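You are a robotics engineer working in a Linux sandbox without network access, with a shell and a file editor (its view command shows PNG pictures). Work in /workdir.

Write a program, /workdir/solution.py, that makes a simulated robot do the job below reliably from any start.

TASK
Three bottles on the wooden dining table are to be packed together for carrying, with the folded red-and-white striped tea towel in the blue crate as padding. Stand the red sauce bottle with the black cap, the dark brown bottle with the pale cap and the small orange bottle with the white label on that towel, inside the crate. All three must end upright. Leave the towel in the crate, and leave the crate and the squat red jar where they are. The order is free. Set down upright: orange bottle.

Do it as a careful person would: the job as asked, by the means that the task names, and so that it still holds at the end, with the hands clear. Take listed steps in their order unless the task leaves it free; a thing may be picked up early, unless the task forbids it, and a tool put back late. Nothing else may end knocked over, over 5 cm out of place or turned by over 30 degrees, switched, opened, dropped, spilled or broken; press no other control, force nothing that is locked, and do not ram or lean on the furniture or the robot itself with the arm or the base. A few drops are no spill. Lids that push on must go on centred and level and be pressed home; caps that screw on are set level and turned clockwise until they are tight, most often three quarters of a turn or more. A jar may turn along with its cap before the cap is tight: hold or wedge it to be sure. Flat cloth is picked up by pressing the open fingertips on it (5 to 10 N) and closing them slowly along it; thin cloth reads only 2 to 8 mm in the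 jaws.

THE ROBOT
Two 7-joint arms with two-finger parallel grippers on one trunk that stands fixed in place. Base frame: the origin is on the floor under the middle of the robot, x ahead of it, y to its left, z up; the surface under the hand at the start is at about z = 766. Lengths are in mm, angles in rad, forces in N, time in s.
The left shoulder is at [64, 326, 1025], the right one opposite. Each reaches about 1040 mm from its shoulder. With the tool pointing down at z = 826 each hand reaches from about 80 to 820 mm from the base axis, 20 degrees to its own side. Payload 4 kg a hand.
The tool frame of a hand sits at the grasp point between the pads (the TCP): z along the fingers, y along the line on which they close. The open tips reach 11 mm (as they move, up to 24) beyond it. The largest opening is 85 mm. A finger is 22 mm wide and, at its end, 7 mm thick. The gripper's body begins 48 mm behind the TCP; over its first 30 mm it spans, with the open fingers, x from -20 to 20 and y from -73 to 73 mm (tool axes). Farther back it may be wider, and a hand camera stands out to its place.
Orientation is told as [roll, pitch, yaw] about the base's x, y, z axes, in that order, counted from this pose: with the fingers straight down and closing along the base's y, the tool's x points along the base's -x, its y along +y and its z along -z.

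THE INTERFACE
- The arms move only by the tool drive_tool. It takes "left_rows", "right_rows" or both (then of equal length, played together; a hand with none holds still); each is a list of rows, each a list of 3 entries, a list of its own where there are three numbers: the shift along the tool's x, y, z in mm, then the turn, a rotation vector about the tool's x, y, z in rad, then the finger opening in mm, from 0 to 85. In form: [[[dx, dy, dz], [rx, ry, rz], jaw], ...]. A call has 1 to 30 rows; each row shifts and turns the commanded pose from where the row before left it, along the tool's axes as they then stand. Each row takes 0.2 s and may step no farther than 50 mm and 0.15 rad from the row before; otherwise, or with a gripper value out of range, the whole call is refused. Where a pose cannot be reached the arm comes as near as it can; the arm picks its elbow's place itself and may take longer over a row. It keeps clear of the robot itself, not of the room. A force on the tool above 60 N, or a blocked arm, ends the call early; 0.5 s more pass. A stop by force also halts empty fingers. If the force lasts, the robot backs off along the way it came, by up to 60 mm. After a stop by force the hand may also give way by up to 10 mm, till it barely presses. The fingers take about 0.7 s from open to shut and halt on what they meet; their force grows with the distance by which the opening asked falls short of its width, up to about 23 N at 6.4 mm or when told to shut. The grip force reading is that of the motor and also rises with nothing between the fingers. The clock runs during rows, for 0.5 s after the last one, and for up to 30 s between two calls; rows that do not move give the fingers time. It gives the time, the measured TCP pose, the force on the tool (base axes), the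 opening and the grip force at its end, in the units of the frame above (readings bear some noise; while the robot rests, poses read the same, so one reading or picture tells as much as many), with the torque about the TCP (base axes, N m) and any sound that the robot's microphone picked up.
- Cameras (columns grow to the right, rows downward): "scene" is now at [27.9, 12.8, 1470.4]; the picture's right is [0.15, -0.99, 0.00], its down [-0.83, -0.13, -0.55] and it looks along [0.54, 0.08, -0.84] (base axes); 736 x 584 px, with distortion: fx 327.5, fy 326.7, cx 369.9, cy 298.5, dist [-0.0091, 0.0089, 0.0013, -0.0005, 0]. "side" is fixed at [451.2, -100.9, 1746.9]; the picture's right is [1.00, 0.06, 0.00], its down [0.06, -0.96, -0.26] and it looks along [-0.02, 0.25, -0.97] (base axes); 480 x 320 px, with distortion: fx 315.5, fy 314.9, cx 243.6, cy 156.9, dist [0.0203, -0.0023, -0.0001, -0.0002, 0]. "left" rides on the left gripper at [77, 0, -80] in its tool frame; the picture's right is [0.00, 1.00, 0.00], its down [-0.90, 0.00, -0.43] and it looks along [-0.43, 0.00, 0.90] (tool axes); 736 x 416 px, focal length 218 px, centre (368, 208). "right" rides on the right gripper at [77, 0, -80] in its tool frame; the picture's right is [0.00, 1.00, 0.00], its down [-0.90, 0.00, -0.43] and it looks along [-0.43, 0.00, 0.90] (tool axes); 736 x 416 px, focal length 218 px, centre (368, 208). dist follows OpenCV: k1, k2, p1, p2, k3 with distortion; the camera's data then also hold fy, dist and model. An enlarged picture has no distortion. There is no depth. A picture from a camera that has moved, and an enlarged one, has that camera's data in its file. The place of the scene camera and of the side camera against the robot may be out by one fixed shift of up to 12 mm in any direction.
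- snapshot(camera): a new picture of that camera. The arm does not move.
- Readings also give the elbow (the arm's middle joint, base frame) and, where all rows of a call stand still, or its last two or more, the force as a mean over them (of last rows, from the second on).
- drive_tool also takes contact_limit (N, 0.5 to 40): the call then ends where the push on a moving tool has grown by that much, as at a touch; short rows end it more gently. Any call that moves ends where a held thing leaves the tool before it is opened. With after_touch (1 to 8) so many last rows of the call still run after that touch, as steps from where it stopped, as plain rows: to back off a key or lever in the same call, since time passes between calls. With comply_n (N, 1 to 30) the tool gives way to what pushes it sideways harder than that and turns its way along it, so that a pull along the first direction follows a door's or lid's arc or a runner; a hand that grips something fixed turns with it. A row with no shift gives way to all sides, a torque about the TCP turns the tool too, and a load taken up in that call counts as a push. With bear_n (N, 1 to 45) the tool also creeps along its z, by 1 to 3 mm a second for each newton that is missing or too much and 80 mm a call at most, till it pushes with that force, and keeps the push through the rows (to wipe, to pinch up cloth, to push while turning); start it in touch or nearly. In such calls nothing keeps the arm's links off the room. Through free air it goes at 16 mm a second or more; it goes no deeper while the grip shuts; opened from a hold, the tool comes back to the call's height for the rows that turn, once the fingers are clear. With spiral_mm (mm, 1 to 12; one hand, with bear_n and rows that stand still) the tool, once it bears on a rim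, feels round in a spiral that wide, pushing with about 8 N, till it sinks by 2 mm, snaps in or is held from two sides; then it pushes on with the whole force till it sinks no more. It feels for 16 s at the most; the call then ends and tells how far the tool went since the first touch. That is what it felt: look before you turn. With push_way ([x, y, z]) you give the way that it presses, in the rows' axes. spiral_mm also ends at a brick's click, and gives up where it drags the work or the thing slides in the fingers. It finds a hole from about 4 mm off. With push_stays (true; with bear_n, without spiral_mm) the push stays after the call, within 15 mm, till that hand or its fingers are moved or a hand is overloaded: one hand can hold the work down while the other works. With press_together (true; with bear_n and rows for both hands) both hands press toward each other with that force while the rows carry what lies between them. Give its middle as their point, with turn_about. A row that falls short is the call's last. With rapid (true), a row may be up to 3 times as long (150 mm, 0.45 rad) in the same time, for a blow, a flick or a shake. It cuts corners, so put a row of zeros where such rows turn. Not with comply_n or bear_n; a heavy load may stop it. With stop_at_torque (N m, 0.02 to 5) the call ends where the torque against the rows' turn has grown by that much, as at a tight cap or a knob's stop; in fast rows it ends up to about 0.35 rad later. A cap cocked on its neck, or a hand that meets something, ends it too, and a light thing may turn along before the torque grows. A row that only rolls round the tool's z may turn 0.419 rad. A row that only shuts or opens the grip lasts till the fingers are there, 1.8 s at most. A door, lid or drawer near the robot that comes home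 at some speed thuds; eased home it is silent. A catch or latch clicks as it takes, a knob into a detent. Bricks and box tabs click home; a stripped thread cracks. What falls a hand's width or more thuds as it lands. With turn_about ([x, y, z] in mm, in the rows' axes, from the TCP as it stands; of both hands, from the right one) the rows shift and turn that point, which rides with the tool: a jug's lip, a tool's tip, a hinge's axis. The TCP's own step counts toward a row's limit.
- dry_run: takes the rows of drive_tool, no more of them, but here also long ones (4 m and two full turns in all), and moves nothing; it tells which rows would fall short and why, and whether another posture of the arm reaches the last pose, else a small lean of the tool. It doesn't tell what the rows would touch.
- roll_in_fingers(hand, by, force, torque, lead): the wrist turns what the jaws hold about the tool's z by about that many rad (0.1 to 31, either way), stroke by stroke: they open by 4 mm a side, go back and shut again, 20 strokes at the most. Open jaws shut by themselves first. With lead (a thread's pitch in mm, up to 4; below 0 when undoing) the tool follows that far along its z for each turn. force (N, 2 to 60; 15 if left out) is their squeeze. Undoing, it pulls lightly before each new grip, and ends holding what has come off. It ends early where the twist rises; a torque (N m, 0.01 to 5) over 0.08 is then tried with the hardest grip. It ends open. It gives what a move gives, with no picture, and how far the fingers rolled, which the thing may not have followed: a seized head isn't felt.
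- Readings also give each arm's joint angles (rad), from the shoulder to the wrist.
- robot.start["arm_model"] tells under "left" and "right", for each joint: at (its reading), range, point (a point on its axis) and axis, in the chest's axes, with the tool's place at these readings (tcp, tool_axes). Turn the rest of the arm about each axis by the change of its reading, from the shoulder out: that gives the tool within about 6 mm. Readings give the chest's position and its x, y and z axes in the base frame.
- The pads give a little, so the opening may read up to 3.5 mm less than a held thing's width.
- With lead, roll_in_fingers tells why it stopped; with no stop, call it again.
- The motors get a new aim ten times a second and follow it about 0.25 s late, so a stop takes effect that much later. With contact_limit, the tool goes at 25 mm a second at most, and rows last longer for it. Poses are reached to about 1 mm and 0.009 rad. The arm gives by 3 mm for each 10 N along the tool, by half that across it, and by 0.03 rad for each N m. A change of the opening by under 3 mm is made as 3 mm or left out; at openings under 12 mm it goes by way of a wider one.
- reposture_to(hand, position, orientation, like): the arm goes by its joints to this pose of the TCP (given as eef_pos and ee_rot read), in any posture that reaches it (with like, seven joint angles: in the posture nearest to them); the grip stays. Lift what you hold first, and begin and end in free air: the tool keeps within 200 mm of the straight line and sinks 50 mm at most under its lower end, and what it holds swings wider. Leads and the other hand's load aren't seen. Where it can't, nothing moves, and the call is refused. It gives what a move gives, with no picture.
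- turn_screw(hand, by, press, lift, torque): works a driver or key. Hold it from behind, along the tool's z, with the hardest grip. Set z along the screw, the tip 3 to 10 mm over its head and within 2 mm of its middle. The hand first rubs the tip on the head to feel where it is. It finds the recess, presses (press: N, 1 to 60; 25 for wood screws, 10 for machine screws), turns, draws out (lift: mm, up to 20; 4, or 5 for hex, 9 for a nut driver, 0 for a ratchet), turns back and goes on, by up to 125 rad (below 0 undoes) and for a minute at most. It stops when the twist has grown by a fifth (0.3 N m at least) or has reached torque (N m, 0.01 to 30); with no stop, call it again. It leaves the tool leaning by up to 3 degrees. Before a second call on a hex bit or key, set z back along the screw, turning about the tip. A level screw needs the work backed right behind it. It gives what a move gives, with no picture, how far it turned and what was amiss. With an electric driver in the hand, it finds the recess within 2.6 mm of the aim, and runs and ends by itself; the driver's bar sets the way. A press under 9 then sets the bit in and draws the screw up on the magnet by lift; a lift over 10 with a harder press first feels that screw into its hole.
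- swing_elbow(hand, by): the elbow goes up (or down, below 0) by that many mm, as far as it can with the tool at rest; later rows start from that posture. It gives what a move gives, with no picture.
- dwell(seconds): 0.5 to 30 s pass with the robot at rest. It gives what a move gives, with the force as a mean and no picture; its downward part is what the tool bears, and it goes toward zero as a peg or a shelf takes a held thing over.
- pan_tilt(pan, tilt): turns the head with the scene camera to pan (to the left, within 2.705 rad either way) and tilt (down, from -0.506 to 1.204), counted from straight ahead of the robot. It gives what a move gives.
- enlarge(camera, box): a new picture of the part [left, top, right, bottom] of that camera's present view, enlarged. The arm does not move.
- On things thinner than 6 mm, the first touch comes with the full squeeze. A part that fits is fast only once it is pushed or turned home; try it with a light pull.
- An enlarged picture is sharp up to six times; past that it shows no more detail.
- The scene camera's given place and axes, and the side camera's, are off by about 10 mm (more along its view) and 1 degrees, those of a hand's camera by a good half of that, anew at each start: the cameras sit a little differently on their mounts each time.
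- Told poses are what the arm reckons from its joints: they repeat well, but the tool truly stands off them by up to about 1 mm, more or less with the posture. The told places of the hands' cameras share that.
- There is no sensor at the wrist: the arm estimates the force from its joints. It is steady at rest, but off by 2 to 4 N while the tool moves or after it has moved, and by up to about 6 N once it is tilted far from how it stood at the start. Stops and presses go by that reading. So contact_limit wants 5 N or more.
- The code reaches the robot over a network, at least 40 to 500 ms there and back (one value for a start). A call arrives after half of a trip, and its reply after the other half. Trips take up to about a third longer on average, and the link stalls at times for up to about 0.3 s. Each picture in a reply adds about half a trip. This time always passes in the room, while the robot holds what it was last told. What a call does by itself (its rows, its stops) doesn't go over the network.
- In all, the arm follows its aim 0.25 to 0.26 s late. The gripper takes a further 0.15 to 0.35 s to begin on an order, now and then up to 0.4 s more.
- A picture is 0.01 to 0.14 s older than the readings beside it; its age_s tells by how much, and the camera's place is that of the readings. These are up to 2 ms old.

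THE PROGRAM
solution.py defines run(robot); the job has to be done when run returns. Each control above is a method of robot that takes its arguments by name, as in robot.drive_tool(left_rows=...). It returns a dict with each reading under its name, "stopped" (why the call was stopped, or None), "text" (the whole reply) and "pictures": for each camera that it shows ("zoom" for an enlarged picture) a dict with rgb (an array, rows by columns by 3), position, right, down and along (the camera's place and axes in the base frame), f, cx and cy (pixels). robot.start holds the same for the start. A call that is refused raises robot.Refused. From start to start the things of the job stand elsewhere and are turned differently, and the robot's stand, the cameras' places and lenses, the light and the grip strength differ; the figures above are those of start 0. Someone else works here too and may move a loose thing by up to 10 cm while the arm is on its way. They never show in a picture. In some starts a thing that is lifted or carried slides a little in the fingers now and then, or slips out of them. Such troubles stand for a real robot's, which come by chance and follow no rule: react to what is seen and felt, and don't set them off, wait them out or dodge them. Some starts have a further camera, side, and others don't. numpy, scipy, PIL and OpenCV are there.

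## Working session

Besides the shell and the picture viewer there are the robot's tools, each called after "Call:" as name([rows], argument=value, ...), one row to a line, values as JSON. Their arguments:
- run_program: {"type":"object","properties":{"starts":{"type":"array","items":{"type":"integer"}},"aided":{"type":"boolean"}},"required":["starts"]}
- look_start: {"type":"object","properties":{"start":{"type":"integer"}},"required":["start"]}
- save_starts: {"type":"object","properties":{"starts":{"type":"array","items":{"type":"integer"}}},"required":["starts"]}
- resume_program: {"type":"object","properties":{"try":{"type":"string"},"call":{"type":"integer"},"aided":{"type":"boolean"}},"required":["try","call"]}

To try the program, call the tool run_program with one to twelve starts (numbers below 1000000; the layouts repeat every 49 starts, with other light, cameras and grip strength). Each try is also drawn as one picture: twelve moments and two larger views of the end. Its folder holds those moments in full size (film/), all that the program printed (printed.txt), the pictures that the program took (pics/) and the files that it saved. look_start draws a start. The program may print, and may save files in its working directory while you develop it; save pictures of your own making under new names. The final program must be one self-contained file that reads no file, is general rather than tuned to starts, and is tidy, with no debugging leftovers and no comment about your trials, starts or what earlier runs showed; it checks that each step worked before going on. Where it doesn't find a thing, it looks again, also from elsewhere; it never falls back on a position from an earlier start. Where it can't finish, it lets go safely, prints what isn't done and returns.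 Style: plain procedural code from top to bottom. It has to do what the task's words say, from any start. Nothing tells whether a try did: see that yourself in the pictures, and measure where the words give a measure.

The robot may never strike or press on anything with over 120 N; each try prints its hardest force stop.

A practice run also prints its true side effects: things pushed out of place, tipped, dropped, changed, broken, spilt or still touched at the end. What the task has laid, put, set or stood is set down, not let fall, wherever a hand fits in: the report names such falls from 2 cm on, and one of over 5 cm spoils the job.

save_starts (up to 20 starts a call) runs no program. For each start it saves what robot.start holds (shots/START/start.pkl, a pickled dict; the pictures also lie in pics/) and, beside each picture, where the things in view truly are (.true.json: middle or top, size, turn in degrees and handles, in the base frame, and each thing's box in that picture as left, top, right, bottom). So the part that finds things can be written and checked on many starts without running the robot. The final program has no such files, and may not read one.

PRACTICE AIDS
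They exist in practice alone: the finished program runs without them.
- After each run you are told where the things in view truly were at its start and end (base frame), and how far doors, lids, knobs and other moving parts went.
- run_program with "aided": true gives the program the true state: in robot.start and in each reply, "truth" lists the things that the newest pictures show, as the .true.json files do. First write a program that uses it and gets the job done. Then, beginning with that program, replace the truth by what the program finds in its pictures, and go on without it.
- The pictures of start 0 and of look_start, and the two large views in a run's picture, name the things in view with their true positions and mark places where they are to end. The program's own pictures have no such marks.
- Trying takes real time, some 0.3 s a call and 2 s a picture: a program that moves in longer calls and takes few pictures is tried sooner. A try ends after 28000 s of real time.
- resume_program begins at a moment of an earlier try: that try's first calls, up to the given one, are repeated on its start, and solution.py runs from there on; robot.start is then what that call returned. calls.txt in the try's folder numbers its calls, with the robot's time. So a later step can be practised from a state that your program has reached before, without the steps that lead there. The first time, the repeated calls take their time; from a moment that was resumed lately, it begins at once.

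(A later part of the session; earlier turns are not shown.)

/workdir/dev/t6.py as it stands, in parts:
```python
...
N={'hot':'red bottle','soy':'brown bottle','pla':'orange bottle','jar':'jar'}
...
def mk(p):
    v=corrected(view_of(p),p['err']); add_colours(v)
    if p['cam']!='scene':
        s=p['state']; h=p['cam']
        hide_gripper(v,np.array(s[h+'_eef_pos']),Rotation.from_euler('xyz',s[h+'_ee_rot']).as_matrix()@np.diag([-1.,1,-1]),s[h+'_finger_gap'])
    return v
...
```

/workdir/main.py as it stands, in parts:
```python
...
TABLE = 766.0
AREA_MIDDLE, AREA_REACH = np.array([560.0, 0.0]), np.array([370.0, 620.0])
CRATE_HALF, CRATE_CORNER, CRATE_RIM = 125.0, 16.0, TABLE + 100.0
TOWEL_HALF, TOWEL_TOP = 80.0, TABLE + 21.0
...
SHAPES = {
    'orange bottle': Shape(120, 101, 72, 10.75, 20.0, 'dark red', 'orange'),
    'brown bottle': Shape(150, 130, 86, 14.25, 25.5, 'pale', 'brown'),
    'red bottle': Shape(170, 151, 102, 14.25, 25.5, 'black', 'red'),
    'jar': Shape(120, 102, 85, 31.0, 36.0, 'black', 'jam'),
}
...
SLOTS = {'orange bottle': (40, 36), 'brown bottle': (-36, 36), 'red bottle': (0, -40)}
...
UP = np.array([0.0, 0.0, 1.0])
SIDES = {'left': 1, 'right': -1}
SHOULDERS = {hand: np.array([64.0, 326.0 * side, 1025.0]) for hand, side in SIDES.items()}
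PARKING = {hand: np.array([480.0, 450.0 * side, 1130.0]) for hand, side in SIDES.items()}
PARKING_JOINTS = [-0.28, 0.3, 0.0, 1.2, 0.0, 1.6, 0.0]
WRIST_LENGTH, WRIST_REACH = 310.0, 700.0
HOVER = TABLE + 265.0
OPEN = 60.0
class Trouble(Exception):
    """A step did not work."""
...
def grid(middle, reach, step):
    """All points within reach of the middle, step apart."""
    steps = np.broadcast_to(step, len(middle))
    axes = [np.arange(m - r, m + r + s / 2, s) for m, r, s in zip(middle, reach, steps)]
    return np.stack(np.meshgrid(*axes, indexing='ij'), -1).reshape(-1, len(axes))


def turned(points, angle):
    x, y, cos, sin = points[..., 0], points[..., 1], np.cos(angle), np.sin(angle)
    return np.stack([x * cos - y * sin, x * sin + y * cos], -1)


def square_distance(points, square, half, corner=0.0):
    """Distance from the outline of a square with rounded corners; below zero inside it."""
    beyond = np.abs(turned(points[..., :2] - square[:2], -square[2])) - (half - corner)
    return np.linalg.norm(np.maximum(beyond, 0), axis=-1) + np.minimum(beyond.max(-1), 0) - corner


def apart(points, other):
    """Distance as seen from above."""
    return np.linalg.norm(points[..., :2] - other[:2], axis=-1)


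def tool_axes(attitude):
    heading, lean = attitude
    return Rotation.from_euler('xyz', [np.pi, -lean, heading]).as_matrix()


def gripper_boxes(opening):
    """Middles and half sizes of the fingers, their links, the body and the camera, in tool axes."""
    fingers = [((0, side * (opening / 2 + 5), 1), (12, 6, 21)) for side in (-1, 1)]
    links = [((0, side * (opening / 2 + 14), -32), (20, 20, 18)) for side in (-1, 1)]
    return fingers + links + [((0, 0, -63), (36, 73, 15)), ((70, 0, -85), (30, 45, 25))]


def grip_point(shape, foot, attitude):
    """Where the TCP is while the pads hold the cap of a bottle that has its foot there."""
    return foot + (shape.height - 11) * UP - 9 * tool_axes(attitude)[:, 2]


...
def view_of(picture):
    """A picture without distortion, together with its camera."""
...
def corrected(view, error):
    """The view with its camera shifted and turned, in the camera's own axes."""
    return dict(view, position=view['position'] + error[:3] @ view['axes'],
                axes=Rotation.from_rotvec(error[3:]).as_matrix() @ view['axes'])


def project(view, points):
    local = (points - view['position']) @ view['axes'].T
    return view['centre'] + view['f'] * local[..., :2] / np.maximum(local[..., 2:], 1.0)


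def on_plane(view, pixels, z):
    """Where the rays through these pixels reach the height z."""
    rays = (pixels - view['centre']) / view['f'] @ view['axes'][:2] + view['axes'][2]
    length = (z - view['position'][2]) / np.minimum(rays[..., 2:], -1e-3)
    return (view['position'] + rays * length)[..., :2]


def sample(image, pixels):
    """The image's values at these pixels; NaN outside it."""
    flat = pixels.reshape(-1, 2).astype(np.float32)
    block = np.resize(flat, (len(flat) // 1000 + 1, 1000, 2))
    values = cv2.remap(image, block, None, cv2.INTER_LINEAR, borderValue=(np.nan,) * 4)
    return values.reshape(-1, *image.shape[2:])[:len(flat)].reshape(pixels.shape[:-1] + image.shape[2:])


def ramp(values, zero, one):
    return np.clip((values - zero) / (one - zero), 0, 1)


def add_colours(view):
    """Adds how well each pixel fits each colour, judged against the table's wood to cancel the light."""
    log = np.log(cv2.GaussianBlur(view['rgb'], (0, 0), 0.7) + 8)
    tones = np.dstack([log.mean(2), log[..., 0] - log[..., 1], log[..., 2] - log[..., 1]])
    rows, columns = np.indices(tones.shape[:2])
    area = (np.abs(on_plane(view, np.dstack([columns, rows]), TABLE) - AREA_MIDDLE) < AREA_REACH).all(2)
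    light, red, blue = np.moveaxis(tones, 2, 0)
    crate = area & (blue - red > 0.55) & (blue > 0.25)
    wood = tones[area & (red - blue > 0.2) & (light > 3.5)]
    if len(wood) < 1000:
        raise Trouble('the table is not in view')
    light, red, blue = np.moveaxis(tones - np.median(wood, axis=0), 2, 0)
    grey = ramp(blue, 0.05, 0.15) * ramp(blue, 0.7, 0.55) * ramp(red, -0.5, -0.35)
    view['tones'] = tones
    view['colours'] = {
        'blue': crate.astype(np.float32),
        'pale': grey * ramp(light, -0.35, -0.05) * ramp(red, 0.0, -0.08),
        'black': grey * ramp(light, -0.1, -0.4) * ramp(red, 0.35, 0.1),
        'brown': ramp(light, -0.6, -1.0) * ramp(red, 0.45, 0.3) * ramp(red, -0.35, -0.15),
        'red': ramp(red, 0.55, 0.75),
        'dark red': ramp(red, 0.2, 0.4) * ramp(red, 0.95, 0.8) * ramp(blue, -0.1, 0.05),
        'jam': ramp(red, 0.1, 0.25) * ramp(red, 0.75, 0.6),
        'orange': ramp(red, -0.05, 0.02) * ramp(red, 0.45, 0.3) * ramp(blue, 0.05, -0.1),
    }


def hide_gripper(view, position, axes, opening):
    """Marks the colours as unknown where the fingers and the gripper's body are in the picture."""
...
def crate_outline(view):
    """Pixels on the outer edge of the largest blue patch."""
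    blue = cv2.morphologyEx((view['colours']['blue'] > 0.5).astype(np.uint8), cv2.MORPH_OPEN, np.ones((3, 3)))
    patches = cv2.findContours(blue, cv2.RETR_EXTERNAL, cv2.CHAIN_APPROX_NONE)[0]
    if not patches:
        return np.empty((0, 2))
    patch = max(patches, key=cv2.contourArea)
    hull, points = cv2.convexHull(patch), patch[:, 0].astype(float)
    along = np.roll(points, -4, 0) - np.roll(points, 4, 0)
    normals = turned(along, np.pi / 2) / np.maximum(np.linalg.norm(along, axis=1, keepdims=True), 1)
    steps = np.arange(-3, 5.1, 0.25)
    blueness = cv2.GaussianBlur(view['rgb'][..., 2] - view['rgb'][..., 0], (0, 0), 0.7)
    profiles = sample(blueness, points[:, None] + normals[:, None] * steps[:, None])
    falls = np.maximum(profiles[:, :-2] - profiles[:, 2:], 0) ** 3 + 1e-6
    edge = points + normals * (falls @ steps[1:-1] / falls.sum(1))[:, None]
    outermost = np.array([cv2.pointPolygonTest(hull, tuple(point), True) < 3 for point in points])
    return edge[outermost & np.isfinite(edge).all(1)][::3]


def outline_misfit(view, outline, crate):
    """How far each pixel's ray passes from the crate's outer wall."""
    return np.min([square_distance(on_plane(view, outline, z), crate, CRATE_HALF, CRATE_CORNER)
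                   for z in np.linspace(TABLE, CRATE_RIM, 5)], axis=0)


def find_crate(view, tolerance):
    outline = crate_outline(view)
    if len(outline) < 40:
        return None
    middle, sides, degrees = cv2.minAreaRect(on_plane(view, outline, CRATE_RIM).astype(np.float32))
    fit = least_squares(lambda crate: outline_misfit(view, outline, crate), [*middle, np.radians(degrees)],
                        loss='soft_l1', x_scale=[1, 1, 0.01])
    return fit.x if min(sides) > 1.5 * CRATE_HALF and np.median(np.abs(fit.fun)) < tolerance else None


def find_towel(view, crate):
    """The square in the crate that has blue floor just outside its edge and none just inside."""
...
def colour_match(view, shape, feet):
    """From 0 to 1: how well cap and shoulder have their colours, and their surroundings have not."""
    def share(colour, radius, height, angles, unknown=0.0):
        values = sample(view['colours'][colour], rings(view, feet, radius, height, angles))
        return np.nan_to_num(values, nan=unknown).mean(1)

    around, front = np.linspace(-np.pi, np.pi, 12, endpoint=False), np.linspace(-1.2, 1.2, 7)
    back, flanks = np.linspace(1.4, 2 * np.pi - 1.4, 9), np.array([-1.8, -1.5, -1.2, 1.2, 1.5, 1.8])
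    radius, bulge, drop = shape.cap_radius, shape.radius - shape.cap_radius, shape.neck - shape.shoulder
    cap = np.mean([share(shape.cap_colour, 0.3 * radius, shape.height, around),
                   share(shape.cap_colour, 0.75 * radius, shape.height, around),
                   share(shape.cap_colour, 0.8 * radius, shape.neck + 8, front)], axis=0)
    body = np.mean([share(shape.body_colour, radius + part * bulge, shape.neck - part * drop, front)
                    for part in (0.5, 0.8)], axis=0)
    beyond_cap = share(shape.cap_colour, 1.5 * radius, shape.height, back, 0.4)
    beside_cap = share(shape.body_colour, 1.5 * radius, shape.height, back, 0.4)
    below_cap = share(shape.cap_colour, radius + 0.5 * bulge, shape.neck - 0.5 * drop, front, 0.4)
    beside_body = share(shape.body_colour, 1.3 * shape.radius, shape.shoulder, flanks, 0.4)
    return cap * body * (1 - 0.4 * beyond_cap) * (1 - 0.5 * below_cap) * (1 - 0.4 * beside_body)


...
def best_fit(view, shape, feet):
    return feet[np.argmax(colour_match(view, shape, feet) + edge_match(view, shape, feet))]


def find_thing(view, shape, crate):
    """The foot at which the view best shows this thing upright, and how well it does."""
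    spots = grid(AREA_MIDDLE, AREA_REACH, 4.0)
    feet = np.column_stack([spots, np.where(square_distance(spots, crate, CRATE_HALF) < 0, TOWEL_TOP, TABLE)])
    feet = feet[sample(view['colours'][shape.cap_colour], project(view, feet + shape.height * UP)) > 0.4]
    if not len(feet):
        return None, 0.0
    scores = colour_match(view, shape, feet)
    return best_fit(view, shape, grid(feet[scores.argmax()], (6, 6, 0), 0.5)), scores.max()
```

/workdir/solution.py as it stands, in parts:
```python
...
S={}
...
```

View /workdir/view/z.png

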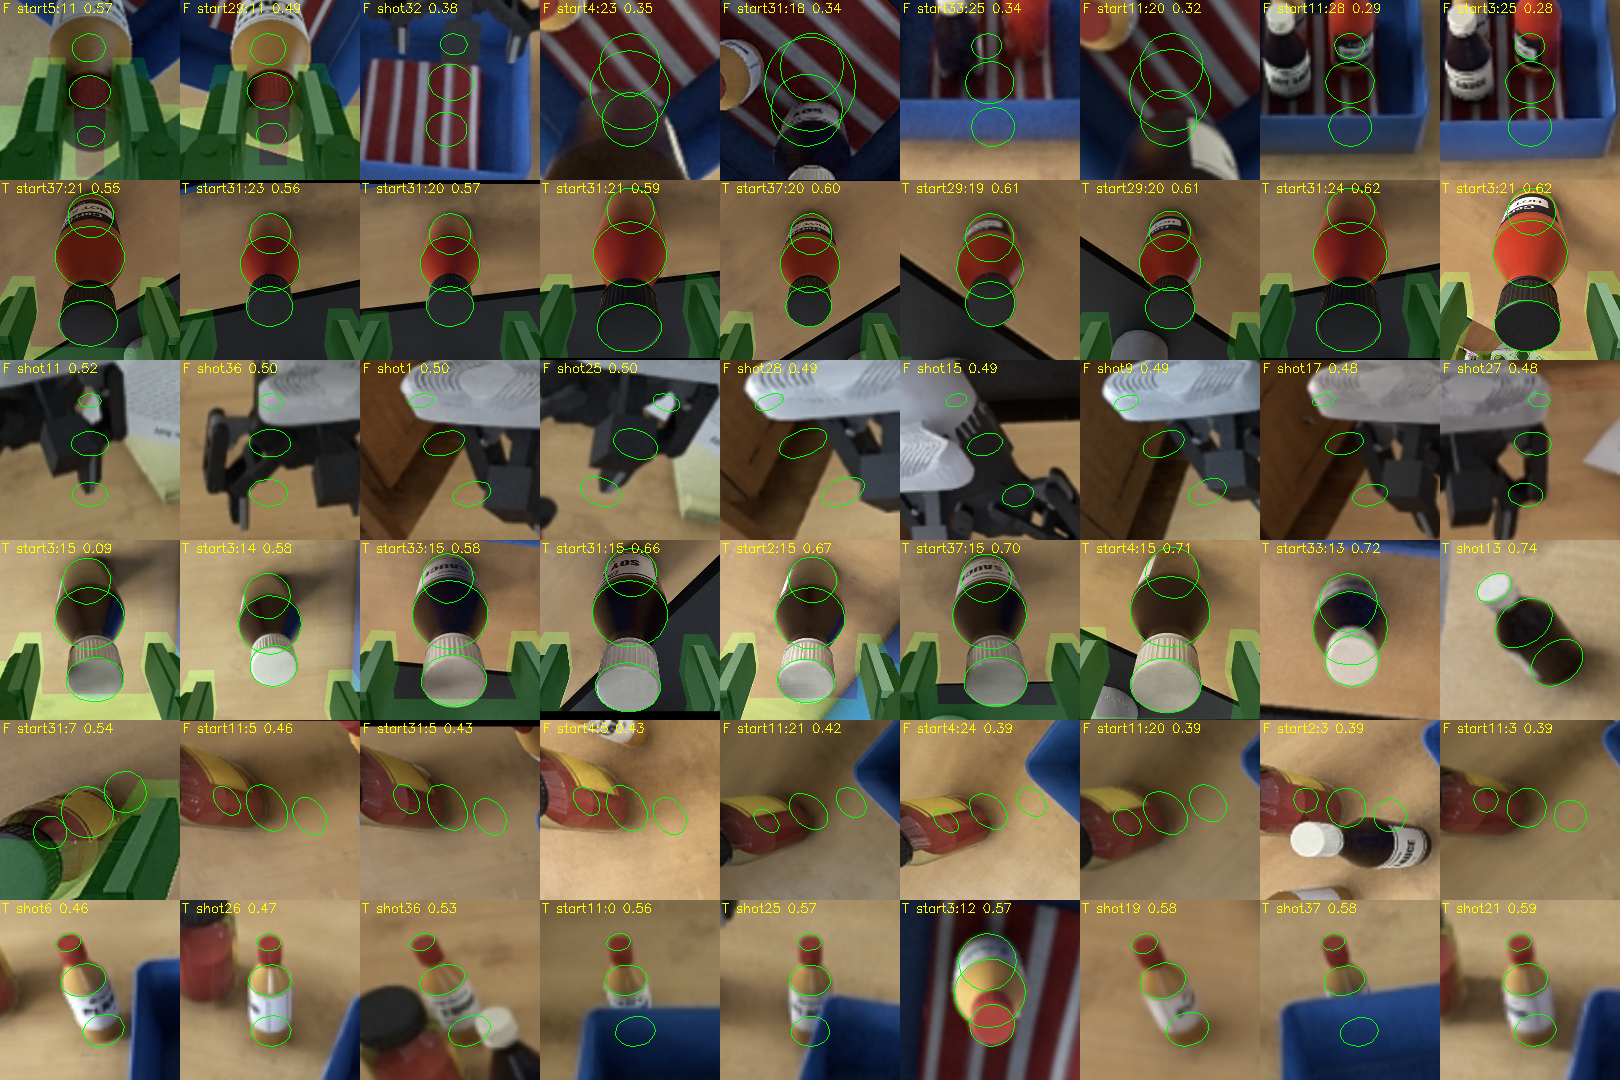

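```bash
cd /workdir && python3 - <<'E'
s=open('main.py').read()
s=s.replace("    beside_cap = share(shape.body_colour, 1.5 * radius, shape.height, back, 0.4)\n","")
s=s.replace("ramp(light, -0.35, -0.05) * ramp(red, 0.0, -0.08)","ramp(light, -0.7, -0.3) * ramp(red, 0.0, -0.08)")
s=s[:s.index("def find_thing")]+'''def find_thing(view, shape, crate, last_seen):
    """The foot of this thing if the view shows it upright. A match far from where it was must be clearer."""
    spots = grid(AREA_MIDDLE, AREA_REACH, 4.0)
    feet = np.column_stack([spots, np.where(square_distance(spots, crate, CRATE_HALF) < 0, TOWEL_TOP, TABLE)])
    feet = feet[sample(view['colours'][shape.cap_colour], project(view, feet + shape.height * UP)) > 0.4]
    if not len(feet):
        return None
    needed = 0.4 if last_seen is None else np.where(apart(feet, last_seen) < 55, 0.33, 0.58)
    margins = colour_match(view, shape, feet) - needed
    return best_fit(view, shape, grid(feet[margins.argmax()], (6, 6, 0), 0.5)) if margins.max() > 0 else None


# ---------------------------------------------------------------- moving

def command(job, control, **arguments):
    try:
        job.readings = getattr(job.robot, control)(**arguments)
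    except job.robot.Refused as refusal:
        raise Trouble(f'{control} was refused: {refusal}') from None


def position_of(job, hand):
    return np.array(job.readings[f'{hand}_eef_pos'], float)


def axes_of(job, hand):
    return Rotation.from_euler('xyz', job.readings[f'{hand}_ee_rot']).as_matrix() @ np.diag([-1.0, 1.0, -1.0])


def heading_of(axes):
    return np.arctan2(axes[1, 0], axes[0, 0])


def bearing(hand, position):
    """The heading from the hand's shoulder to a position."""
    return np.arctan2(*(position[:2] - SHOULDERS[hand][:2])[::-1])


def rows_between(start, axes, end, end_axes, opening, step=45.0, turn=0.14):
    """Rows along a straight line. The heading never passes straight back, where the wrist has its limit."""
    spin = (heading_of(end_axes) - heading_of(axes)) * UP
    tilt = Rotation.from_matrix(axes.T @ Rotation.from_rotvec(-spin).as_matrix() @ end_axes).as_rotvec()
    count = 1 + int(max(np.linalg.norm(end - start) / step, (abs(spin[2]) + np.linalg.norm(tilt)) / turn))
    stages = [Rotation.from_rotvec(spin * part) * Rotation.from_matrix(axes) * Rotation.from_rotvec(tilt * part)
              for part in np.linspace(0, 1, count + 1)]
    return [[before.inv().apply((end - start) / count).tolist(), (before.inv() * after).as_rotvec().tolist(), opening]
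            for before, after in zip(stages, stages[1:])]


def move(job, hand, position, attitude=None, step=45.0, touch=None):
    """Moves the hand in a straight line. With touch (N) it stops at a contact and tells whether it did."""
    axes = axes_of(job, hand)
    end_axes = axes if attitude is None else tool_axes(attitude)
    rows = rows_between(position_of(job, hand), axes, position, end_axes, job.openings[hand], step)
    guard = {'contact_limit': touch} if touch else {}
    for first in range(0, len(rows), 30):
        command(job, 'drive_tool', **{f'{hand}_rows': rows[first:first + 30]}, **guard)
        if job.readings['stopped'] and touch:
            return True
        if job.readings['stopped']:
            raise Trouble(job.readings['stopped'])
    if np.linalg.norm(position_of(job, hand) - position) > 12:
        raise Trouble(f'the {hand} hand fell short of its aim')
    return False


def rise(job, hand, height):
    position = position_of(job, hand)
    if position[2] < height - 5:
        move(job, hand, np.append(position[:2], height), step=30)


def set_opening(job, hand, opening):
    job.openings[hand] = opening
    command(job, 'drive_tool', **{f'{hand}_rows': [[[0, 0, 0], [0, 0, 0], opening]]})


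def park(job, hand):
    """Takes the empty hand out of the way, into a posture that has room to move on in any direction."""
    joints = np.array(job.readings[f'{hand}_joint angles'])
    if np.linalg.norm(position_of(job, hand) - PARKING[hand]) < 10 and np.abs(joints - PARKING_JOINTS).max() < 1:
        return
    with suppress(Trouble):
        rise(job, hand, PARKING[hand][2])
    if position_of(job, hand)[2] < HOVER - 15:
        raise Trouble(f'the {hand} hand cannot be raised')
    command(job, 'reposture_to', hand=hand, position=PARKING[hand].tolist(), orientation=[0, 0, np.pi],
            like=PARKING_JOINTS)


def clearance(job, name, position, attitude):
    """The least distance of the open gripper from the crate and from all things but the named one."""
    outline = np.vstack([grid(middle, half, np.array(half)) for middle, half in gripper_boxes(OPEN)])
    points = position + outline @ tool_axes(attitude).T
    gaps = [np.maximum(np.abs(square_distance(points, job.crate, CRATE_HALF)) - 4, points[:, 2] - CRATE_RIM)]
    for other, foot in job.places.items():
        if other != name:
            shape, distance, height = SHAPES[other], apart(points, foot), points[:, 2] - foot[2]
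            gaps.append(np.maximum(distance - shape.cap_radius, height - shape.height))
            gaps.append(np.maximum(distance - shape.radius, height - shape.neck + 15))
    return np.min(gaps)


def in_reach(job, hand, positions, attitude):
    """Whether the hand can pass through these positions with this attitude."""
    end_axes = tool_axes(attitude)
    for position in positions:
        wrist = position - WRIST_LENGTH * end_axes[:, 2]
        if np.linalg.norm(wrist - SHOULDERS[hand]) > WRIST_REACH or abs(attitude[0] - bearing(hand, wrist)) > 1.9:
            return False
    rows, start, axes = [], position_of(job, hand), axes_of(job, hand)
    for position in positions:
        rows += rows_between(start, axes, position, end_axes, job.openings[hand], step=200, turn=0.8)
        start, axes = position, end_axes
    return 'fall short' not in job.robot.dry_run(**{f'{hand}_rows': rows})['text']


def carry_height(job, name):
    """The height of a bottle's foot that clears everything else."""
    tops = [job.places.get(other, TABLE * UP)[2] + shape.height for other, shape in SHAPES.items() if other != name]
    return max(tops) + 35


def choose_attitude(job, hand, name, foot, leans, heading):
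    """The attitude for holding a bottle at this foot that has the most room, near the given heading."""
    def cost(attitude):
        room = clearance(job, name, grip_point(SHAPES[name], foot, attitude), attitude)
        return 5 * abs(attitude[0] - heading) + 25 * attitude[1] - min(room, 25)

    attitudes = [(heading + turn, lean) for turn in np.arange(-3.0, 3.1, 0.25) for lean in leans]
    feet = [np.append(spot[:2], carry_height(job, name)) for spot in (foot, job.towel)]
    for attitude in sorted(attitudes, key=cost):
        route = [grip_point(SHAPES[name], stage, attitude) for stage in (feet[0], foot, *feet)]
        if in_reach(job, hand, route, attitude):
            return attitude
    raise Trouble(f'the {hand} hand cannot reach the place of the {name}')


# ---------------------------------------------------------------- looking

def take_view(job, camera):
    view = corrected(view_of(job.robot.snapshot(camera=camera)['pictures'][camera]), job.errors[camera])
    add_colours(view)
    if camera in SIDES:
        hide_gripper(view, position_of(job, camera), axes_of(job, camera), job.readings[f'{camera}_finger_gap'])
    return view


def note_things(job, view, names):
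    """Updates the places of these things from the view, and gives the names of those that it shows."""
    found = {name: find_thing(view, SHAPES[name], job.crate, job.places.get(name)) for name in names}
    found = {name: foot for name, foot in found.items() if foot is not None}
    job.places.update(found)
    return set(found)


def views_of_table(job):
    """One view after another: from the head, and then from each hand over its side of the table."""
    for hand in SIDES:
        park(job, hand)
    for pan in (0.0, 0.4, -0.4):
        command(job, 'pan_tilt', pan=pan, tilt=1.0)
        yield take_view(job, 'scene')
    for hand, side in SIDES.items():
        for x, y, turn, lean in ((330, 400, 0, 0.3), (560, 400, 0, 0.5), (560, 130, 0, 0.5),
                                 (450, 130, 1.2, 0.2), (450, 130, -1.2, 0.2), (300, 130, 0, 0.2)):
            position = np.array([x, side * y, HOVER + 70])
            move(job, hand, position, (bearing(hand, position) + turn, lean))
            yield take_view(job, hand)
        park(job, hand)


def views_of_crate(job, hand):
    """Three views into the crate, from different sides."""
    park(job, 'right' if hand == 'left' else 'left')
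    middle = np.append(job.crate[:2], CRATE_RIM)
    for turn, lean in ((0.9, 0.0), (-0.9, 0.0), (0.0, 0.45)):
        attitude = (bearing(hand, middle) + turn, lean)
        position = middle - tool_axes(attitude) @ [25, 0, 240]
        if in_reach(job, hand, [position], attitude):
            move(job, hand, position, attitude)
            yield take_view(job, hand)


def survey(job):
    """Finds the crate, and the other things as far as the same view shows them."""
    for view in views_of_table(job):
        job.crate = find_crate(view, tolerance=8)
        if job.crate is not None:
            note_things(job, view, SHAPES)
            return
    raise Trouble('the crate is nowhere to be seen')


def search(job, name):
    for view in views_of_table(job):
        if note_things(job, view, [name]):
            return
    raise Trouble(f'the {name} is nowhere to be seen standing upright')


def calibrate(job, hand):
    """Works out how the hand's camera sits on its mount, and with that measures crate, towel and the rest."""
    job.errors[hand] = np.zeros(6)
    views = list(views_of_crate(job, hand))
    outlines = [crate_outline(view) for view in views]
    if sum(len(outline) > 80 for outline in outlines) < 2:
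        raise Trouble(f'the {hand} camera does not see the crate')

    def misfit(unknowns):
        crate, error = unknowns[:3], unknowns[3:]
        rims = [outline_misfit(corrected(view, error), outline, crate) for view, outline in zip(views, outlines)]
        return np.concatenate(rims + [error[:3] / 8, error[3:] / 0.01])

    fit = least_squares(misfit, np.append(job.crate, np.zeros(6)), loss='soft_l1',
                        x_scale=[1, 1, 0.01, 1, 1, 1, 0.01, 0.01, 0.01])
    if np.percentile(np.abs(fit.fun), 80) > 1.5 or np.linalg.norm(fit.x[3:6]) > 45:
        raise Trouble(f'the views of the {hand} camera do not agree')
    job.crate, job.errors[hand] = fit.x[:3], fit.x[3:]
    views = [corrected(view, job.errors[hand]) for view in views]
    for view in views:
        note_things(job, view, SHAPES)
    if not any(note_towel(job, view) for view in views):
        raise Trouble('the towel is not to be seen in the crate')


def note_towel(job, view):
    """Updates the places of crate and towel if the view shows both."""
    crate = find_crate(view, tolerance=2.5)
    towel = None if crate is None else find_towel(view, crate)
    if towel is not None:
        job.crate, job.towel = crate, towel
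    return towel is not None


def on_towel(job, name):
    return square_distance(job.places[name], job.towel, TOWEL_HALF) < 3 - SHAPES[name].radius


# ---------------------------------------------------------------- handling a bottle

def holds(job, hand):
    return job.openings[hand] == 0 and job.readings[f'{hand}_finger_gap'] > 8


def look_for(job, hand, name):
    """Looks with the hand's camera and gives the foot of the bottle."""
    if name not in note_things(job, take_view(job, hand), SHAPES):
        del job.places[name]
        raise Trouble(f'the {name} is not where it was seen')
    return job.places[name]


def hover_over(job, hand, name):
    """Brings the open hand high above the bottle, follows it if it has moved, and gives the attitude."""
    foot = job.places[name]
    for _ in range(5):
        attitude = choose_attitude(job, hand, name, foot, (0.0, 0.3, 0.45, 0.6), bearing(hand, foot))
        move(job, hand, np.append(grip_point(SHAPES[name], foot, attitude)[:2], HOVER), attitude)
        aim, foot = foot, look_for(job, hand, name)
        room = clearance(job, name, grip_point(SHAPES[name], foot, attitude), attitude)
        if apart(foot, aim) < 8 and (room > 3 or on_towel(job, name)):
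            return attitude
    raise Trouble(f'the hand finds no clear way to the {name}')


def grasp(job, hand, name, attitude):
    """Lowers the fingers round the cap, checking its place on the way, and shuts them."""
    shape, foot = SHAPES[name], job.places[name]
    for above, tolerance in ((45, 12), (0, 5)):
        if move(job, hand, grip_point(shape, foot, attitude) + above * UP, attitude, step=10, touch=8):
            raise Trouble(f'the hand touched something on its way to the {name}')
        aim, foot = foot, look_for(job, hand, name)
        if apart(foot, aim) > tolerance:
            raise Trouble(f'the {name} has moved')
    job.taken_at = position_of(job, hand)
    set_opening(job, hand, 0)
    if abs(job.readings[f'{hand}_finger_gap'] - 2 * shape.cap_radius) > 5:
        raise Trouble(f'the fingers did not shut on the cap of the {name}')


def slide_in_fingers(job, hand, name, attitude, view):
    """How much lower the bottle hangs in the fingers than it should."""
    if not holds(job, hand):
        raise Trouble(f'the {name} slipped out of the fingers')
    foot = position_of(job, hand) - grip_point(SHAPES[name], np.zeros(3), attitude)
    return foot[2] - best_fit(view, SHAPES[name], grid(foot - 10 * UP, (0, 0, 16), 0.5))[2]


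def lift(job, hand, name, attitude):
    """Lifts the bottle a little, checks the hold, and takes it up to where it clears everything."""
    move(job, hand, job.taken_at + 45 * UP, attitude, step=30)
    if slide_in_fingers(job, hand, name, attitude, take_view(job, hand)) > 8:
        raise Trouble(f'the {name} slid in the fingers')
    rise(job, hand, job.taken_at[2] + carry_height(job, name) - job.places[name][2])


def free_spot(job, name):
    """The foot on the towel nearest to the bottle's own place there that keeps off the other bottles."""
    radius = SHAPES[name].radius
    offsets = grid((0, 0), (TOWEL_HALF - radius - 5,) * 2, 2.0)
    spots = job.towel[:2] + turned(offsets, job.towel[2])
    room = np.full(len(spots), 18.0)
    for other, foot in job.places.items():
        if other != name:
            room = np.minimum(room, apart(spots, foot) - radius - SHAPES[other].radius)
    best = np.argmin(apart(offsets, np.array(SLOTS[name])) - 20 * room)
    if room[best] < 4:
        raise Trouble(f'there is no room for the {name} on the towel')
    return np.append(spots[best], TOWEL_TOP)


def carry(job, hand, name, attitude):
    """Takes the bottle over a free spot on the towel; gives the spot, the attitude and the slide there."""
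    spot = free_spot(job, name)
    for _ in range(4):
        attitude = choose_attitude(job, hand, name, spot, [attitude[1]], attitude[0])
        move(job, hand, grip_point(SHAPES[name], np.append(spot[:2], carry_height(job, name)), attitude), attitude,
             step=30)
        view = take_view(job, hand)
        slide = slide_in_fingers(job, hand, name, attitude, view)
        if not note_towel(job, view):
            break
        note_things(job, view, [other for other in SLOTS if other != name and other in job.places
                                and square_distance(job.places[other], job.crate, CRATE_HALF) < 0])
        aim, spot = spot, free_spot(job, name)
        if apart(spot, aim) < 8:
            return spot, attitude, slide
    job.towel = None
    raise Trouble('the towel is not where it was seen')


def set_down(job, hand, name, spot, attitude, slide):
    """Lowers the bottle till the towel bears it, lets go and raises the hand."""
    resting = grip_point(SHAPES[name], spot, attitude)
    move(job, hand, resting + 30 * UP, attitude, step=30)
    for _ in range(3):
        move(job, hand, resting - 12 * UP, attitude, step=5, touch=5)
        if position_of(job, hand)[2] - resting[2] > slide + 8:
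            slide = slide_in_fingers(job, hand, name, attitude, take_view(job, hand))
        if position_of(job, hand)[2] - resting[2] <= slide + 8:
            job.places[name] = spot
            set_opening(job, hand, OPEN)
            rise(job, hand, HOVER)
            return
    raise Trouble(f'the {name} does not come down onto the towel')


def let_go(job, hand):
    """Puts back what the hand still holds, and raises the open hand."""
    if holds(job, hand):
        with suppress(Trouble):
            if apart(position_of(job, hand), job.taken_at) > 10:
                rise(job, hand, job.taken_at[2] + 225)
                move(job, hand, job.taken_at + 225 * UP, step=30)
        with suppress(Trouble):
            move(job, hand, np.append(position_of(job, hand)[:2], job.taken_at[2] - 10), step=10, touch=5)
    if job.openings[hand] != OPEN:
        command(job, 'dwell', seconds=1.5)
        set_opening(job, hand, OPEN)
    with suppress(Trouble):
        rise(job, hand, HOVER)


def prepare(job):
    """Finds the crate and the towel and calibrates both hands' cameras."""
    for _ in range(3):
        try:
            survey(job)
            for hand in SIDES:
                calibrate(job, hand)
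            return
        except Trouble as trouble:
            print(f'Looking again: {trouble}.')
    raise Trouble('the crate with the towel could not be measured')


def pack(job, name):
    """Stands one bottle on the towel; it counts once the hand's camera sees it upright there."""
    for _ in range(10):
        if job.towel is None:
            prepare(job)
        if name not in job.places:
            search(job, name)
        hand, other = ('left', 'right') if job.places[name][1] > 0 else ('right', 'left')
        park(job, other)
        try:
            attitude = hover_over(job, hand, name)
            if on_towel(job, name):
                return
            grasp(job, hand, name, attitude)
            lift(job, hand, name, attitude)
            set_down(job, hand, name, *carry(job, hand, name, attitude))
            look_for(job, hand, name)
            if on_towel(job, name):
                return
        except Trouble as trouble:
            print(f'Trying again: {trouble}.')
            let_go(job, hand)
    raise Trouble(f'the {name} could not be put in')


def missing_bottles(job):
    """Looks into the crate and gives the bottles that it does not see upright on the towel."""
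    missing = list(SLOTS)
    for view in views_of_crate(job, 'right'):
        if note_towel(job, view):
            seen = note_things(job, view, missing)
            missing = [name for name in missing if name not in seen or not on_towel(job, name)]
        if not missing:
            break
    return missing


def run(robot):
    job = SimpleNamespace(robot=robot, readings=robot.start, crate=None, towel=None, places={}, taken_at=None,
                          errors={camera: np.zeros(6) for camera in ('scene', *SIDES)},
                          openings=dict.fromkeys(SIDES, OPEN))
    missing = list(SLOTS)
    try:
        prepare(job)
        for _ in range(3):
            for name in missing:
                try:
                    pack(job, name)
                except Trouble as trouble:
                    print(f'Going on without it: {trouble}.')
            missing = missing_bottles(job)
            if not missing:
                break
    except Trouble as trouble:
        print(f'Giving up: {trouble}.')
    for hand in SIDES:
        with suppress(Trouble):
            let_go(job, hand)
            park(job, hand)
    for name in missing:
        print(f'Not done: the {name} was not seen standing on the towel.')
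    if not missing:
        print('All three bottles stand upright on the towel.')
'''
open('main.py','w').write(s)
E
cat > dev/wrap.py <<'E'


# ---- development wrapper
import pickle as _pk, sys as _sys, time as _time
_run = run
_LOG, _PICS, _T = [], [], {}
def _note(r):
    for t in r.get('truth') or []:
        _T[t['name'][:3]] = t
_command = command
def command(job, control, **a):
    _JOB[0] = job
    try:
        _command(job, control, **a)
    except Trouble as e:
        _LOG.append(f'REFUSED {control} {e}'); raise
    r = job.readings; _note(r)
    h = a.get('hand') or ('left' if 'left_rows' in a else 'right')
    st = [f.f_code.co_name for f in _frames()][:3]
    _LOG.append(f"{r['time']:6.1f} {'<'.join(st):38s} {h[0]} {r[h+'_eef_pos']} rot {np.round(r[h+'_ee_rot'],2).tolist()} gap {r[h+'_finger_gap']} Fz {r[h+'_ft_force'][2]} q {np.round(r[h+'_joint angles'],1).tolist()} {r['stopped'] or ''} {r.get('heard') or ''} "
                + ' '.join(f"{k}{[int(c) for c in t['centre']]}/{t['tilt']}" for k, t in _T.items() if k in ('hot', 'soy', 'pla')))
def _frames():
    f = _sys._getframe(2)
    while f and f.f_code.co_name != 'run':
        yield f; f = f.f_back
_JOB = [None]
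_view_of, _take_view = view_of, take_view
def take_view(job, camera):
    snap = job.robot.snapshot
    class R:
        def snapshot(self, camera):
            r = snap(camera=camera); _note(r); p = dict(r['pictures'][camera])
            fr = list(_frames())
            name = next((f.f_locals['name'] for f in fr if isinstance(f.f_locals.get('name'), str)), None)
            p.update(cam=camera, truth=list(_T.values()), tag='<'.join(f.f_code.co_name for f in fr[1:4]), name=name, err=job.errors[camera].copy(),
                     state={k: v for k, v in job.readings.items() if k not in ('pictures', 'truth', 'text', 'arm_model')})
            p['rgb'] = cv2.imencode('.png', np.ascontiguousarray(p['rgb']))[1]
            _PICS.append(p); _LOG.append(f'   pic {len(_PICS)-1} {p["tag"]}')
            return r
    robot = job.robot; job.robot = R()
    try: return _take_view(job, camera)
    finally: job.robot = robot
def _logged(fn):
    def g(*a, **k):
        out = fn(*a, **k)
        job = _JOB[0]
        with np.printoptions(precision=2, suppress=True):
            _LOG.append(f'   {fn.__name__} -> {out}' + (' ' + str({n[:3]: p.round(0).tolist() for n, p in job.places.items()}) if fn.__name__ == 'note_things' else f' {job.crate} {job.towel}' if fn.__name__ == 'note_towel' else f' {job.errors[a[1]]}' if fn.__name__ == 'calibrate' else ''))
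        return out
    return g
for _n in ('note_things', 'note_towel', 'slide_in_fingers', 'choose_attitude', 'calibrate', 'missing_bottles'):
    globals()[_n] = _logged(globals()[_n])
_print = print
def print(*a):
    _LOG.append('PRINT ' + ' '.join(map(str, a))); _print(*a)
def run(robot):
    _note(robot.start)
    try:
        _run(robot)
    finally:
        open('log.txt', 'w').write('\n'.join(_LOG) + '\n')
        _pk.dump({'pics': _PICS, 'errors': _JOB[0].errors}, open('dev.pkl', 'wb'))
E
cat main.py dev/wrap.py > solution.py
cat > dev/t7.py <<'E'
import sys; sys.path.insert(0,'dev')
from t6 import *
import time
C=[];S=[]
t0=time.time()
for p in D:
    if p['tag'] in('cal','over','survey','shot'):
        if p['tag'] in('cal','over') and hash(p['id'])%1: continue
        v=mk(p); c=find_crate(v,8 if p['cam']=='scene' else 2.5)
        w=None if c is None or p['cam']=='scene' else find_towel(v,c)
        C.append((p['tag'],p['id'],c,w))
    if p['tag'] in('held','over'):
        v=mk(p); t=[t for t in p['truth'] if t['name']==p['name']][0]; sh=SHAPES[N[p['name'][:3]]]; s=p['state']; h=p['cam']
        A=Rotation.from_euler('xyz',s[h+'_ee_rot']).as_matrix()@np.diag([-1.,1,-1]); att=(heading_of(A),np.arcsin(A[2,0]))
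        foot=np.array(s[h+'_eef_pos'])-grip_point(sh,np.zeros(3),att); foot[:2]=t['centre'][:2]
        F=grid(foot-10*UP,(0,0,16),.5); b=best_fit(v,sh,F)
        S.append((p['id'],p['name'][:3],foot[2]-b[2],foot[2]-t['foot_top_z'][0],colour_match(v,sh,b[None])[0]))
for tag in('cal','over','survey','shot'):
    X=[c for c in C if c[0]==tag]
    print(tag,len(X),'nocrate',[c[1] for c in X if c[2] is None],'notowel',[c[1] for c in X if c[3] is None and tag in('cal','over')])
    a=np.array([c[2] for c in X if c[2] is not None]); a[:,2]=(a[:,2]+np.pi/4)%(np.pi/2)-np.pi/4; print(' crate',a.min(0),a.max(0))
    a=np.array([c[3] for c in X if c[3] is not None])
    if len(a): print(' towel',a.min(0),a.max(0))
for k in('hot','soy','pla'):
    print(k,np.array([s[2]-s[3] for s in S if s[1]==k]).round(1),np.array([s[4] for s in S if s[1]==k]).min())
print(time.time()-t0)
E
python3 dev/t7.py 2>&1 | grep -v Warn
```

```text
cal 54 nocrate [] notowel []
 crate [468.52  29.35  -0.02] [471.06  32.25   0.02]
 towel [465.94  29.35   0.  ] [472.91  34.31   0.  ]
over 27 nocrate ['start33:11', 'start4:11'] notowel ['start33:11', 'start4:11']
 crate [468.65  27.96  -0.02] [471.1   31.92   0.02]
 towel [468.65  28.04   0.  ] [473.91  31.92   0.  ]
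survey 9 nocrate [] notowel []
 crate [461.88  16.98  -0.  ] [513.57  46.5    0.03]
shot 39 nocrate [] notowel []
 crate [449.86   9.97  -0.02] [511.41  50.89   0.04]
hot [-1.4 -0.7 -0.8  0.3 -0.7 -0.7 -2.5 -0.1 -1.8 -1.5  0.1  0.8 -1.7 -2.4  0.2 -0.2 -1.3 -0.3] 0.3427207
soy [-1.8 -1.2 -1.3 -0.8 -0.3 -1.1 -1.5 -1.7 -2.2 -2.1 -0.9 -1.3  0.5 -0.3 -2.3 -2.1 -1.4 -1.2] 0.1021165
pla [-2.2 -0.9 -0.6 -4.2 -0.5 -0.4 -1.8 -1.5  0.8 -5.4 -4.4  0.5  2.1 -0.9 -4.2 -2.9 -0.3 -0.1] 0.12473399
32.441906452178955
```

```bash
cd /workdir && cat > dev/t8.py <<'E'
import sys; sys.path.insert(0,'dev')
from t6 import *
ims=[]
for p in D:
    if p['id'] in sys.argv[1:]:
        v=mk(p); o=crate_outline(v); im=v['rgb'].astype(np.uint8)[:,:,::-1].copy(); im[v['colours']['blue']>.5,2]=120; im[np.isnan(v['colours']['red']),1]+=40
        for q in o: cv2.circle(im,tuple(q.astype(int).tolist()),1,(0,255,0),-1)
        print(len(o),cv2.minAreaRect(on_plane(v,o,CRATE_RIM).astype(np.float32)),find_crate(v,100)); ims.append(im)
cv2.imwrite('view/z.png',np.hstack(ims))
E
python3 dev/t8.py start33:11 start4:11 2>&1 | grep -v Warn
```

```text
126 ((515.0970458984375, 31.216957092285156), (250.61834716796875, 158.63616943359375), 89.8372802734375) None
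128 ((514.1497802734375, 30.1541748046875), (162.8954620361328, 251.03338623046875), 0.8025521636009216) None
```

View /workdir/view/z.png

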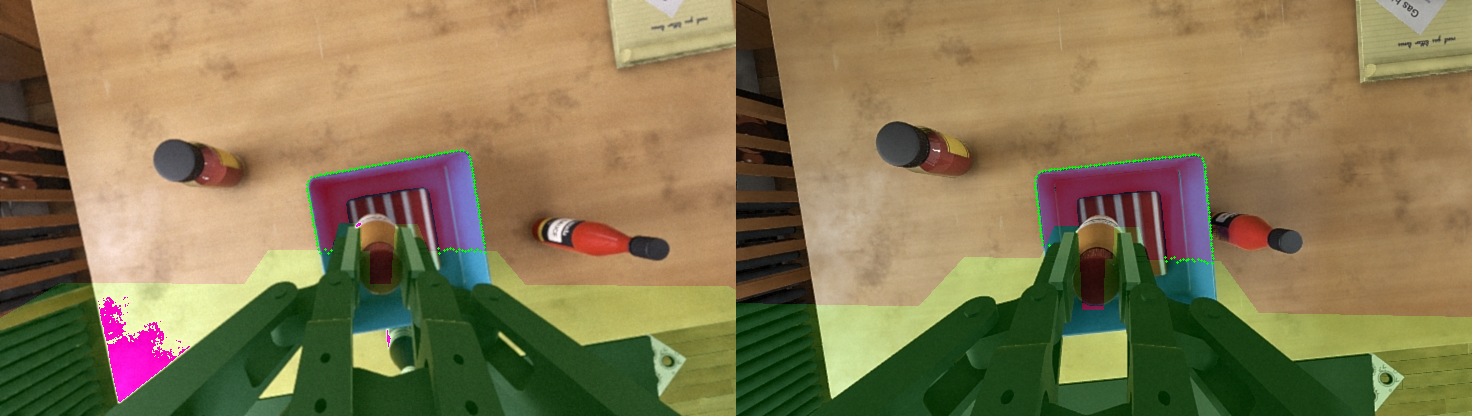

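```bash
cd /workdir && python3 - <<'E'
s=open('main.py').read()
s=s.replace("""    links = [((0, side * (opening / 2 + 14), -32), (20, 20, 18)) for side in (-1, 1)]
    return fingers + links + [((0, 0, -63), (36, 73, 15)), ((70, 0, -85), (30, 45, 25))]""",
"""    links = [((0, side * (opening / 2 + 17), -32), (14, 17, 18)) for side in (-1, 1)]
    return fingers + links + [((0, 0, -63), (22, 73, 15)), ((30, 0, -85), (70, 45, 25))]""")
s=s.replace("""    return edge[outermost & np.isfinite(edge).all(1)][::3]""",
"""    in_view = np.isfinite(profiles.sum(1) + sample(view['colours']['blue'], points + 3 * normals))
    return edge[outermost & in_view][::3]""")
s=s.replace("min(sides) > 1.5 * CRATE_HALF","min(sides) > CRATE_HALF")
a=s.index("def carry(job"); b=s.index("def set_down")
s=s[:a]+'''def carry(job, hand, name, attitude):
    """Takes the bottle over the crate, looks where the towel is free, and gives that spot and the attitude."""
    spot = np.append(free_spot(job, name)[:2], carry_height(job, name))
    attitude = choose_attitude(job, hand, name, free_spot(job, name), [attitude[1]], attitude[0])
    for back in (0, 90):
        aim = spot - back * np.array([np.cos(attitude[0]), np.sin(attitude[0]), 0])
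        move(job, hand, grip_point(SHAPES[name], aim, attitude), attitude, step=30)
        view = take_view(job, hand)
        if note_towel(job, view):
            packed = [other for other, foot in job.places.items() if other != name and foot[2] == TOWEL_TOP]
            note_things(job, view, packed)
            return free_spot(job, name), attitude
    job.towel = None
    raise Trouble('the towel is not where it was seen')


def set_down(job, hand, name, spot, attitude):
    """Lowers the bottle till the towel bears it, lets go and raises the hand."""
    resting = grip_point(SHAPES[name], spot, attitude)
    move(job, hand, np.append(resting[:2], position_of(job, hand)[2]), attitude, step=30)
    move(job, hand, resting + 30 * UP, attitude, step=30)
    for _ in range(3):
        move(job, hand, resting - 12 * UP, attitude, step=5, touch=5)
        early = position_of(job, hand)[2] - resting[2]
        if early < 8 or early < 8 + slide_in_fingers(job, hand, name, attitude):
            job.places[name] = spot
            set_opening(job, hand, OPEN)
            rise(job, hand, HOVER)
            return
    raise Trouble(f'the {name} does not come down onto the towel')


'''+s[s.index("def let_go"):]
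s=s.replace("def slide_in_fingers(job, hand, name, attitude, view):","def slide_in_fingers(job, hand, name, attitude):")
s=s.replace("best_fit(view, SHAPES[name], grid(foot - 10 * UP","best_fit(take_view(job, hand), SHAPES[name], grid(foot - 10 * UP")
s=s.replace("slide_in_fingers(job, hand, name, attitude, take_view(job, hand)) > 8","slide_in_fingers(job, hand, name, attitude) > 8")
open('main.py','w').write(s)
E
python3 dev/t7.py 2>&1 | grep -v Warn; cat main.py dev/wrap.py > solution.py
```

```text
cal 54 nocrate [] notowel []
 crate [468.52  29.35  -0.02] [471.06  32.25   0.02]
 towel [465.94  29.35   0.  ] [472.91  34.31   0.  ]
over 27 nocrate [] notowel []
 crate [468.65  27.98  -0.02] [471.1   31.92   0.02]
 towel [468.65  28.05   0.  ] [475.08  34.28   0.  ]
survey 9 nocrate [] notowel []
 crate [461.88  16.98  -0.  ] [513.57  46.5    0.03]
shot 39 nocrate [] notowel []
 crate [449.86   9.97  -0.02] [511.41  50.89   0.04]
hot [-1.4 -0.7 -0.8  0.3 -0.7 -0.7 -2.5 -0.1 -1.8 -1.5  0.1  0.8 -1.7 -2.4  0.2 -0.2 -1.3 -0.8] 0.38947248
soy [-1.8 -1.2 -1.3 -0.8 -0.3 -1.1 -1.5 -1.7 -2.2 -2.1 -0.9 -0.8  0.5 -0.3 -2.3 -2.1 -1.4 -1.2] 0.14981282
pla [-2.2 -0.9 -0.6 -4.2 -0.5 -0.4 -1.3 -1.5  0.8 -5.4 -4.4  0.5  2.1  0.6 -4.2 -3.9 -0.3 -0.1] 0.15144229
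23.203563451766968
```

Call:
run_program(starts=[3], aided=true)

```text
start 3: the program ran to its end; ended at 133 s after 95 calls; force stops 0; side effects: none; picture: runs/011_start3/film.png
truly, at the start (base frame, mm): hot sauce bottle middle [352.0, -434.0, 851.0], turned -180.0 degrees; folded tea towel middle [470.0, 30.0, 778.0], turned 90.0 degrees; soy sauce bottle middle [522.0, 249.0, 841.0], turned -112.0 degrees; plant food bottle middle [525.0, 350.0, 826.0], turned 50.0 degrees; recycling crate middle [470.0, 30.0, 816.0], turned 90.0 degrees; jar middle [650.0, 330.0, 826.0], turned 90.0 degrees
truly, at the end (base frame, mm): hot sauce bottle middle [473.0, -9.0, 872.0], turned -180.0 degrees; folded tea towel middle [470.0, 30.0, 778.0], turned 90.0 degrees; soy sauce bottle middle [438.0, 67.0, 862.0], turned -113.0 degrees; plant food bottle middle [510.0, 66.0, 847.0], turned 50.0 degrees; jar middle [650.0, 330.0, 826.0], turned 90.0 degrees
All three bottles stand upright on the towel.
```

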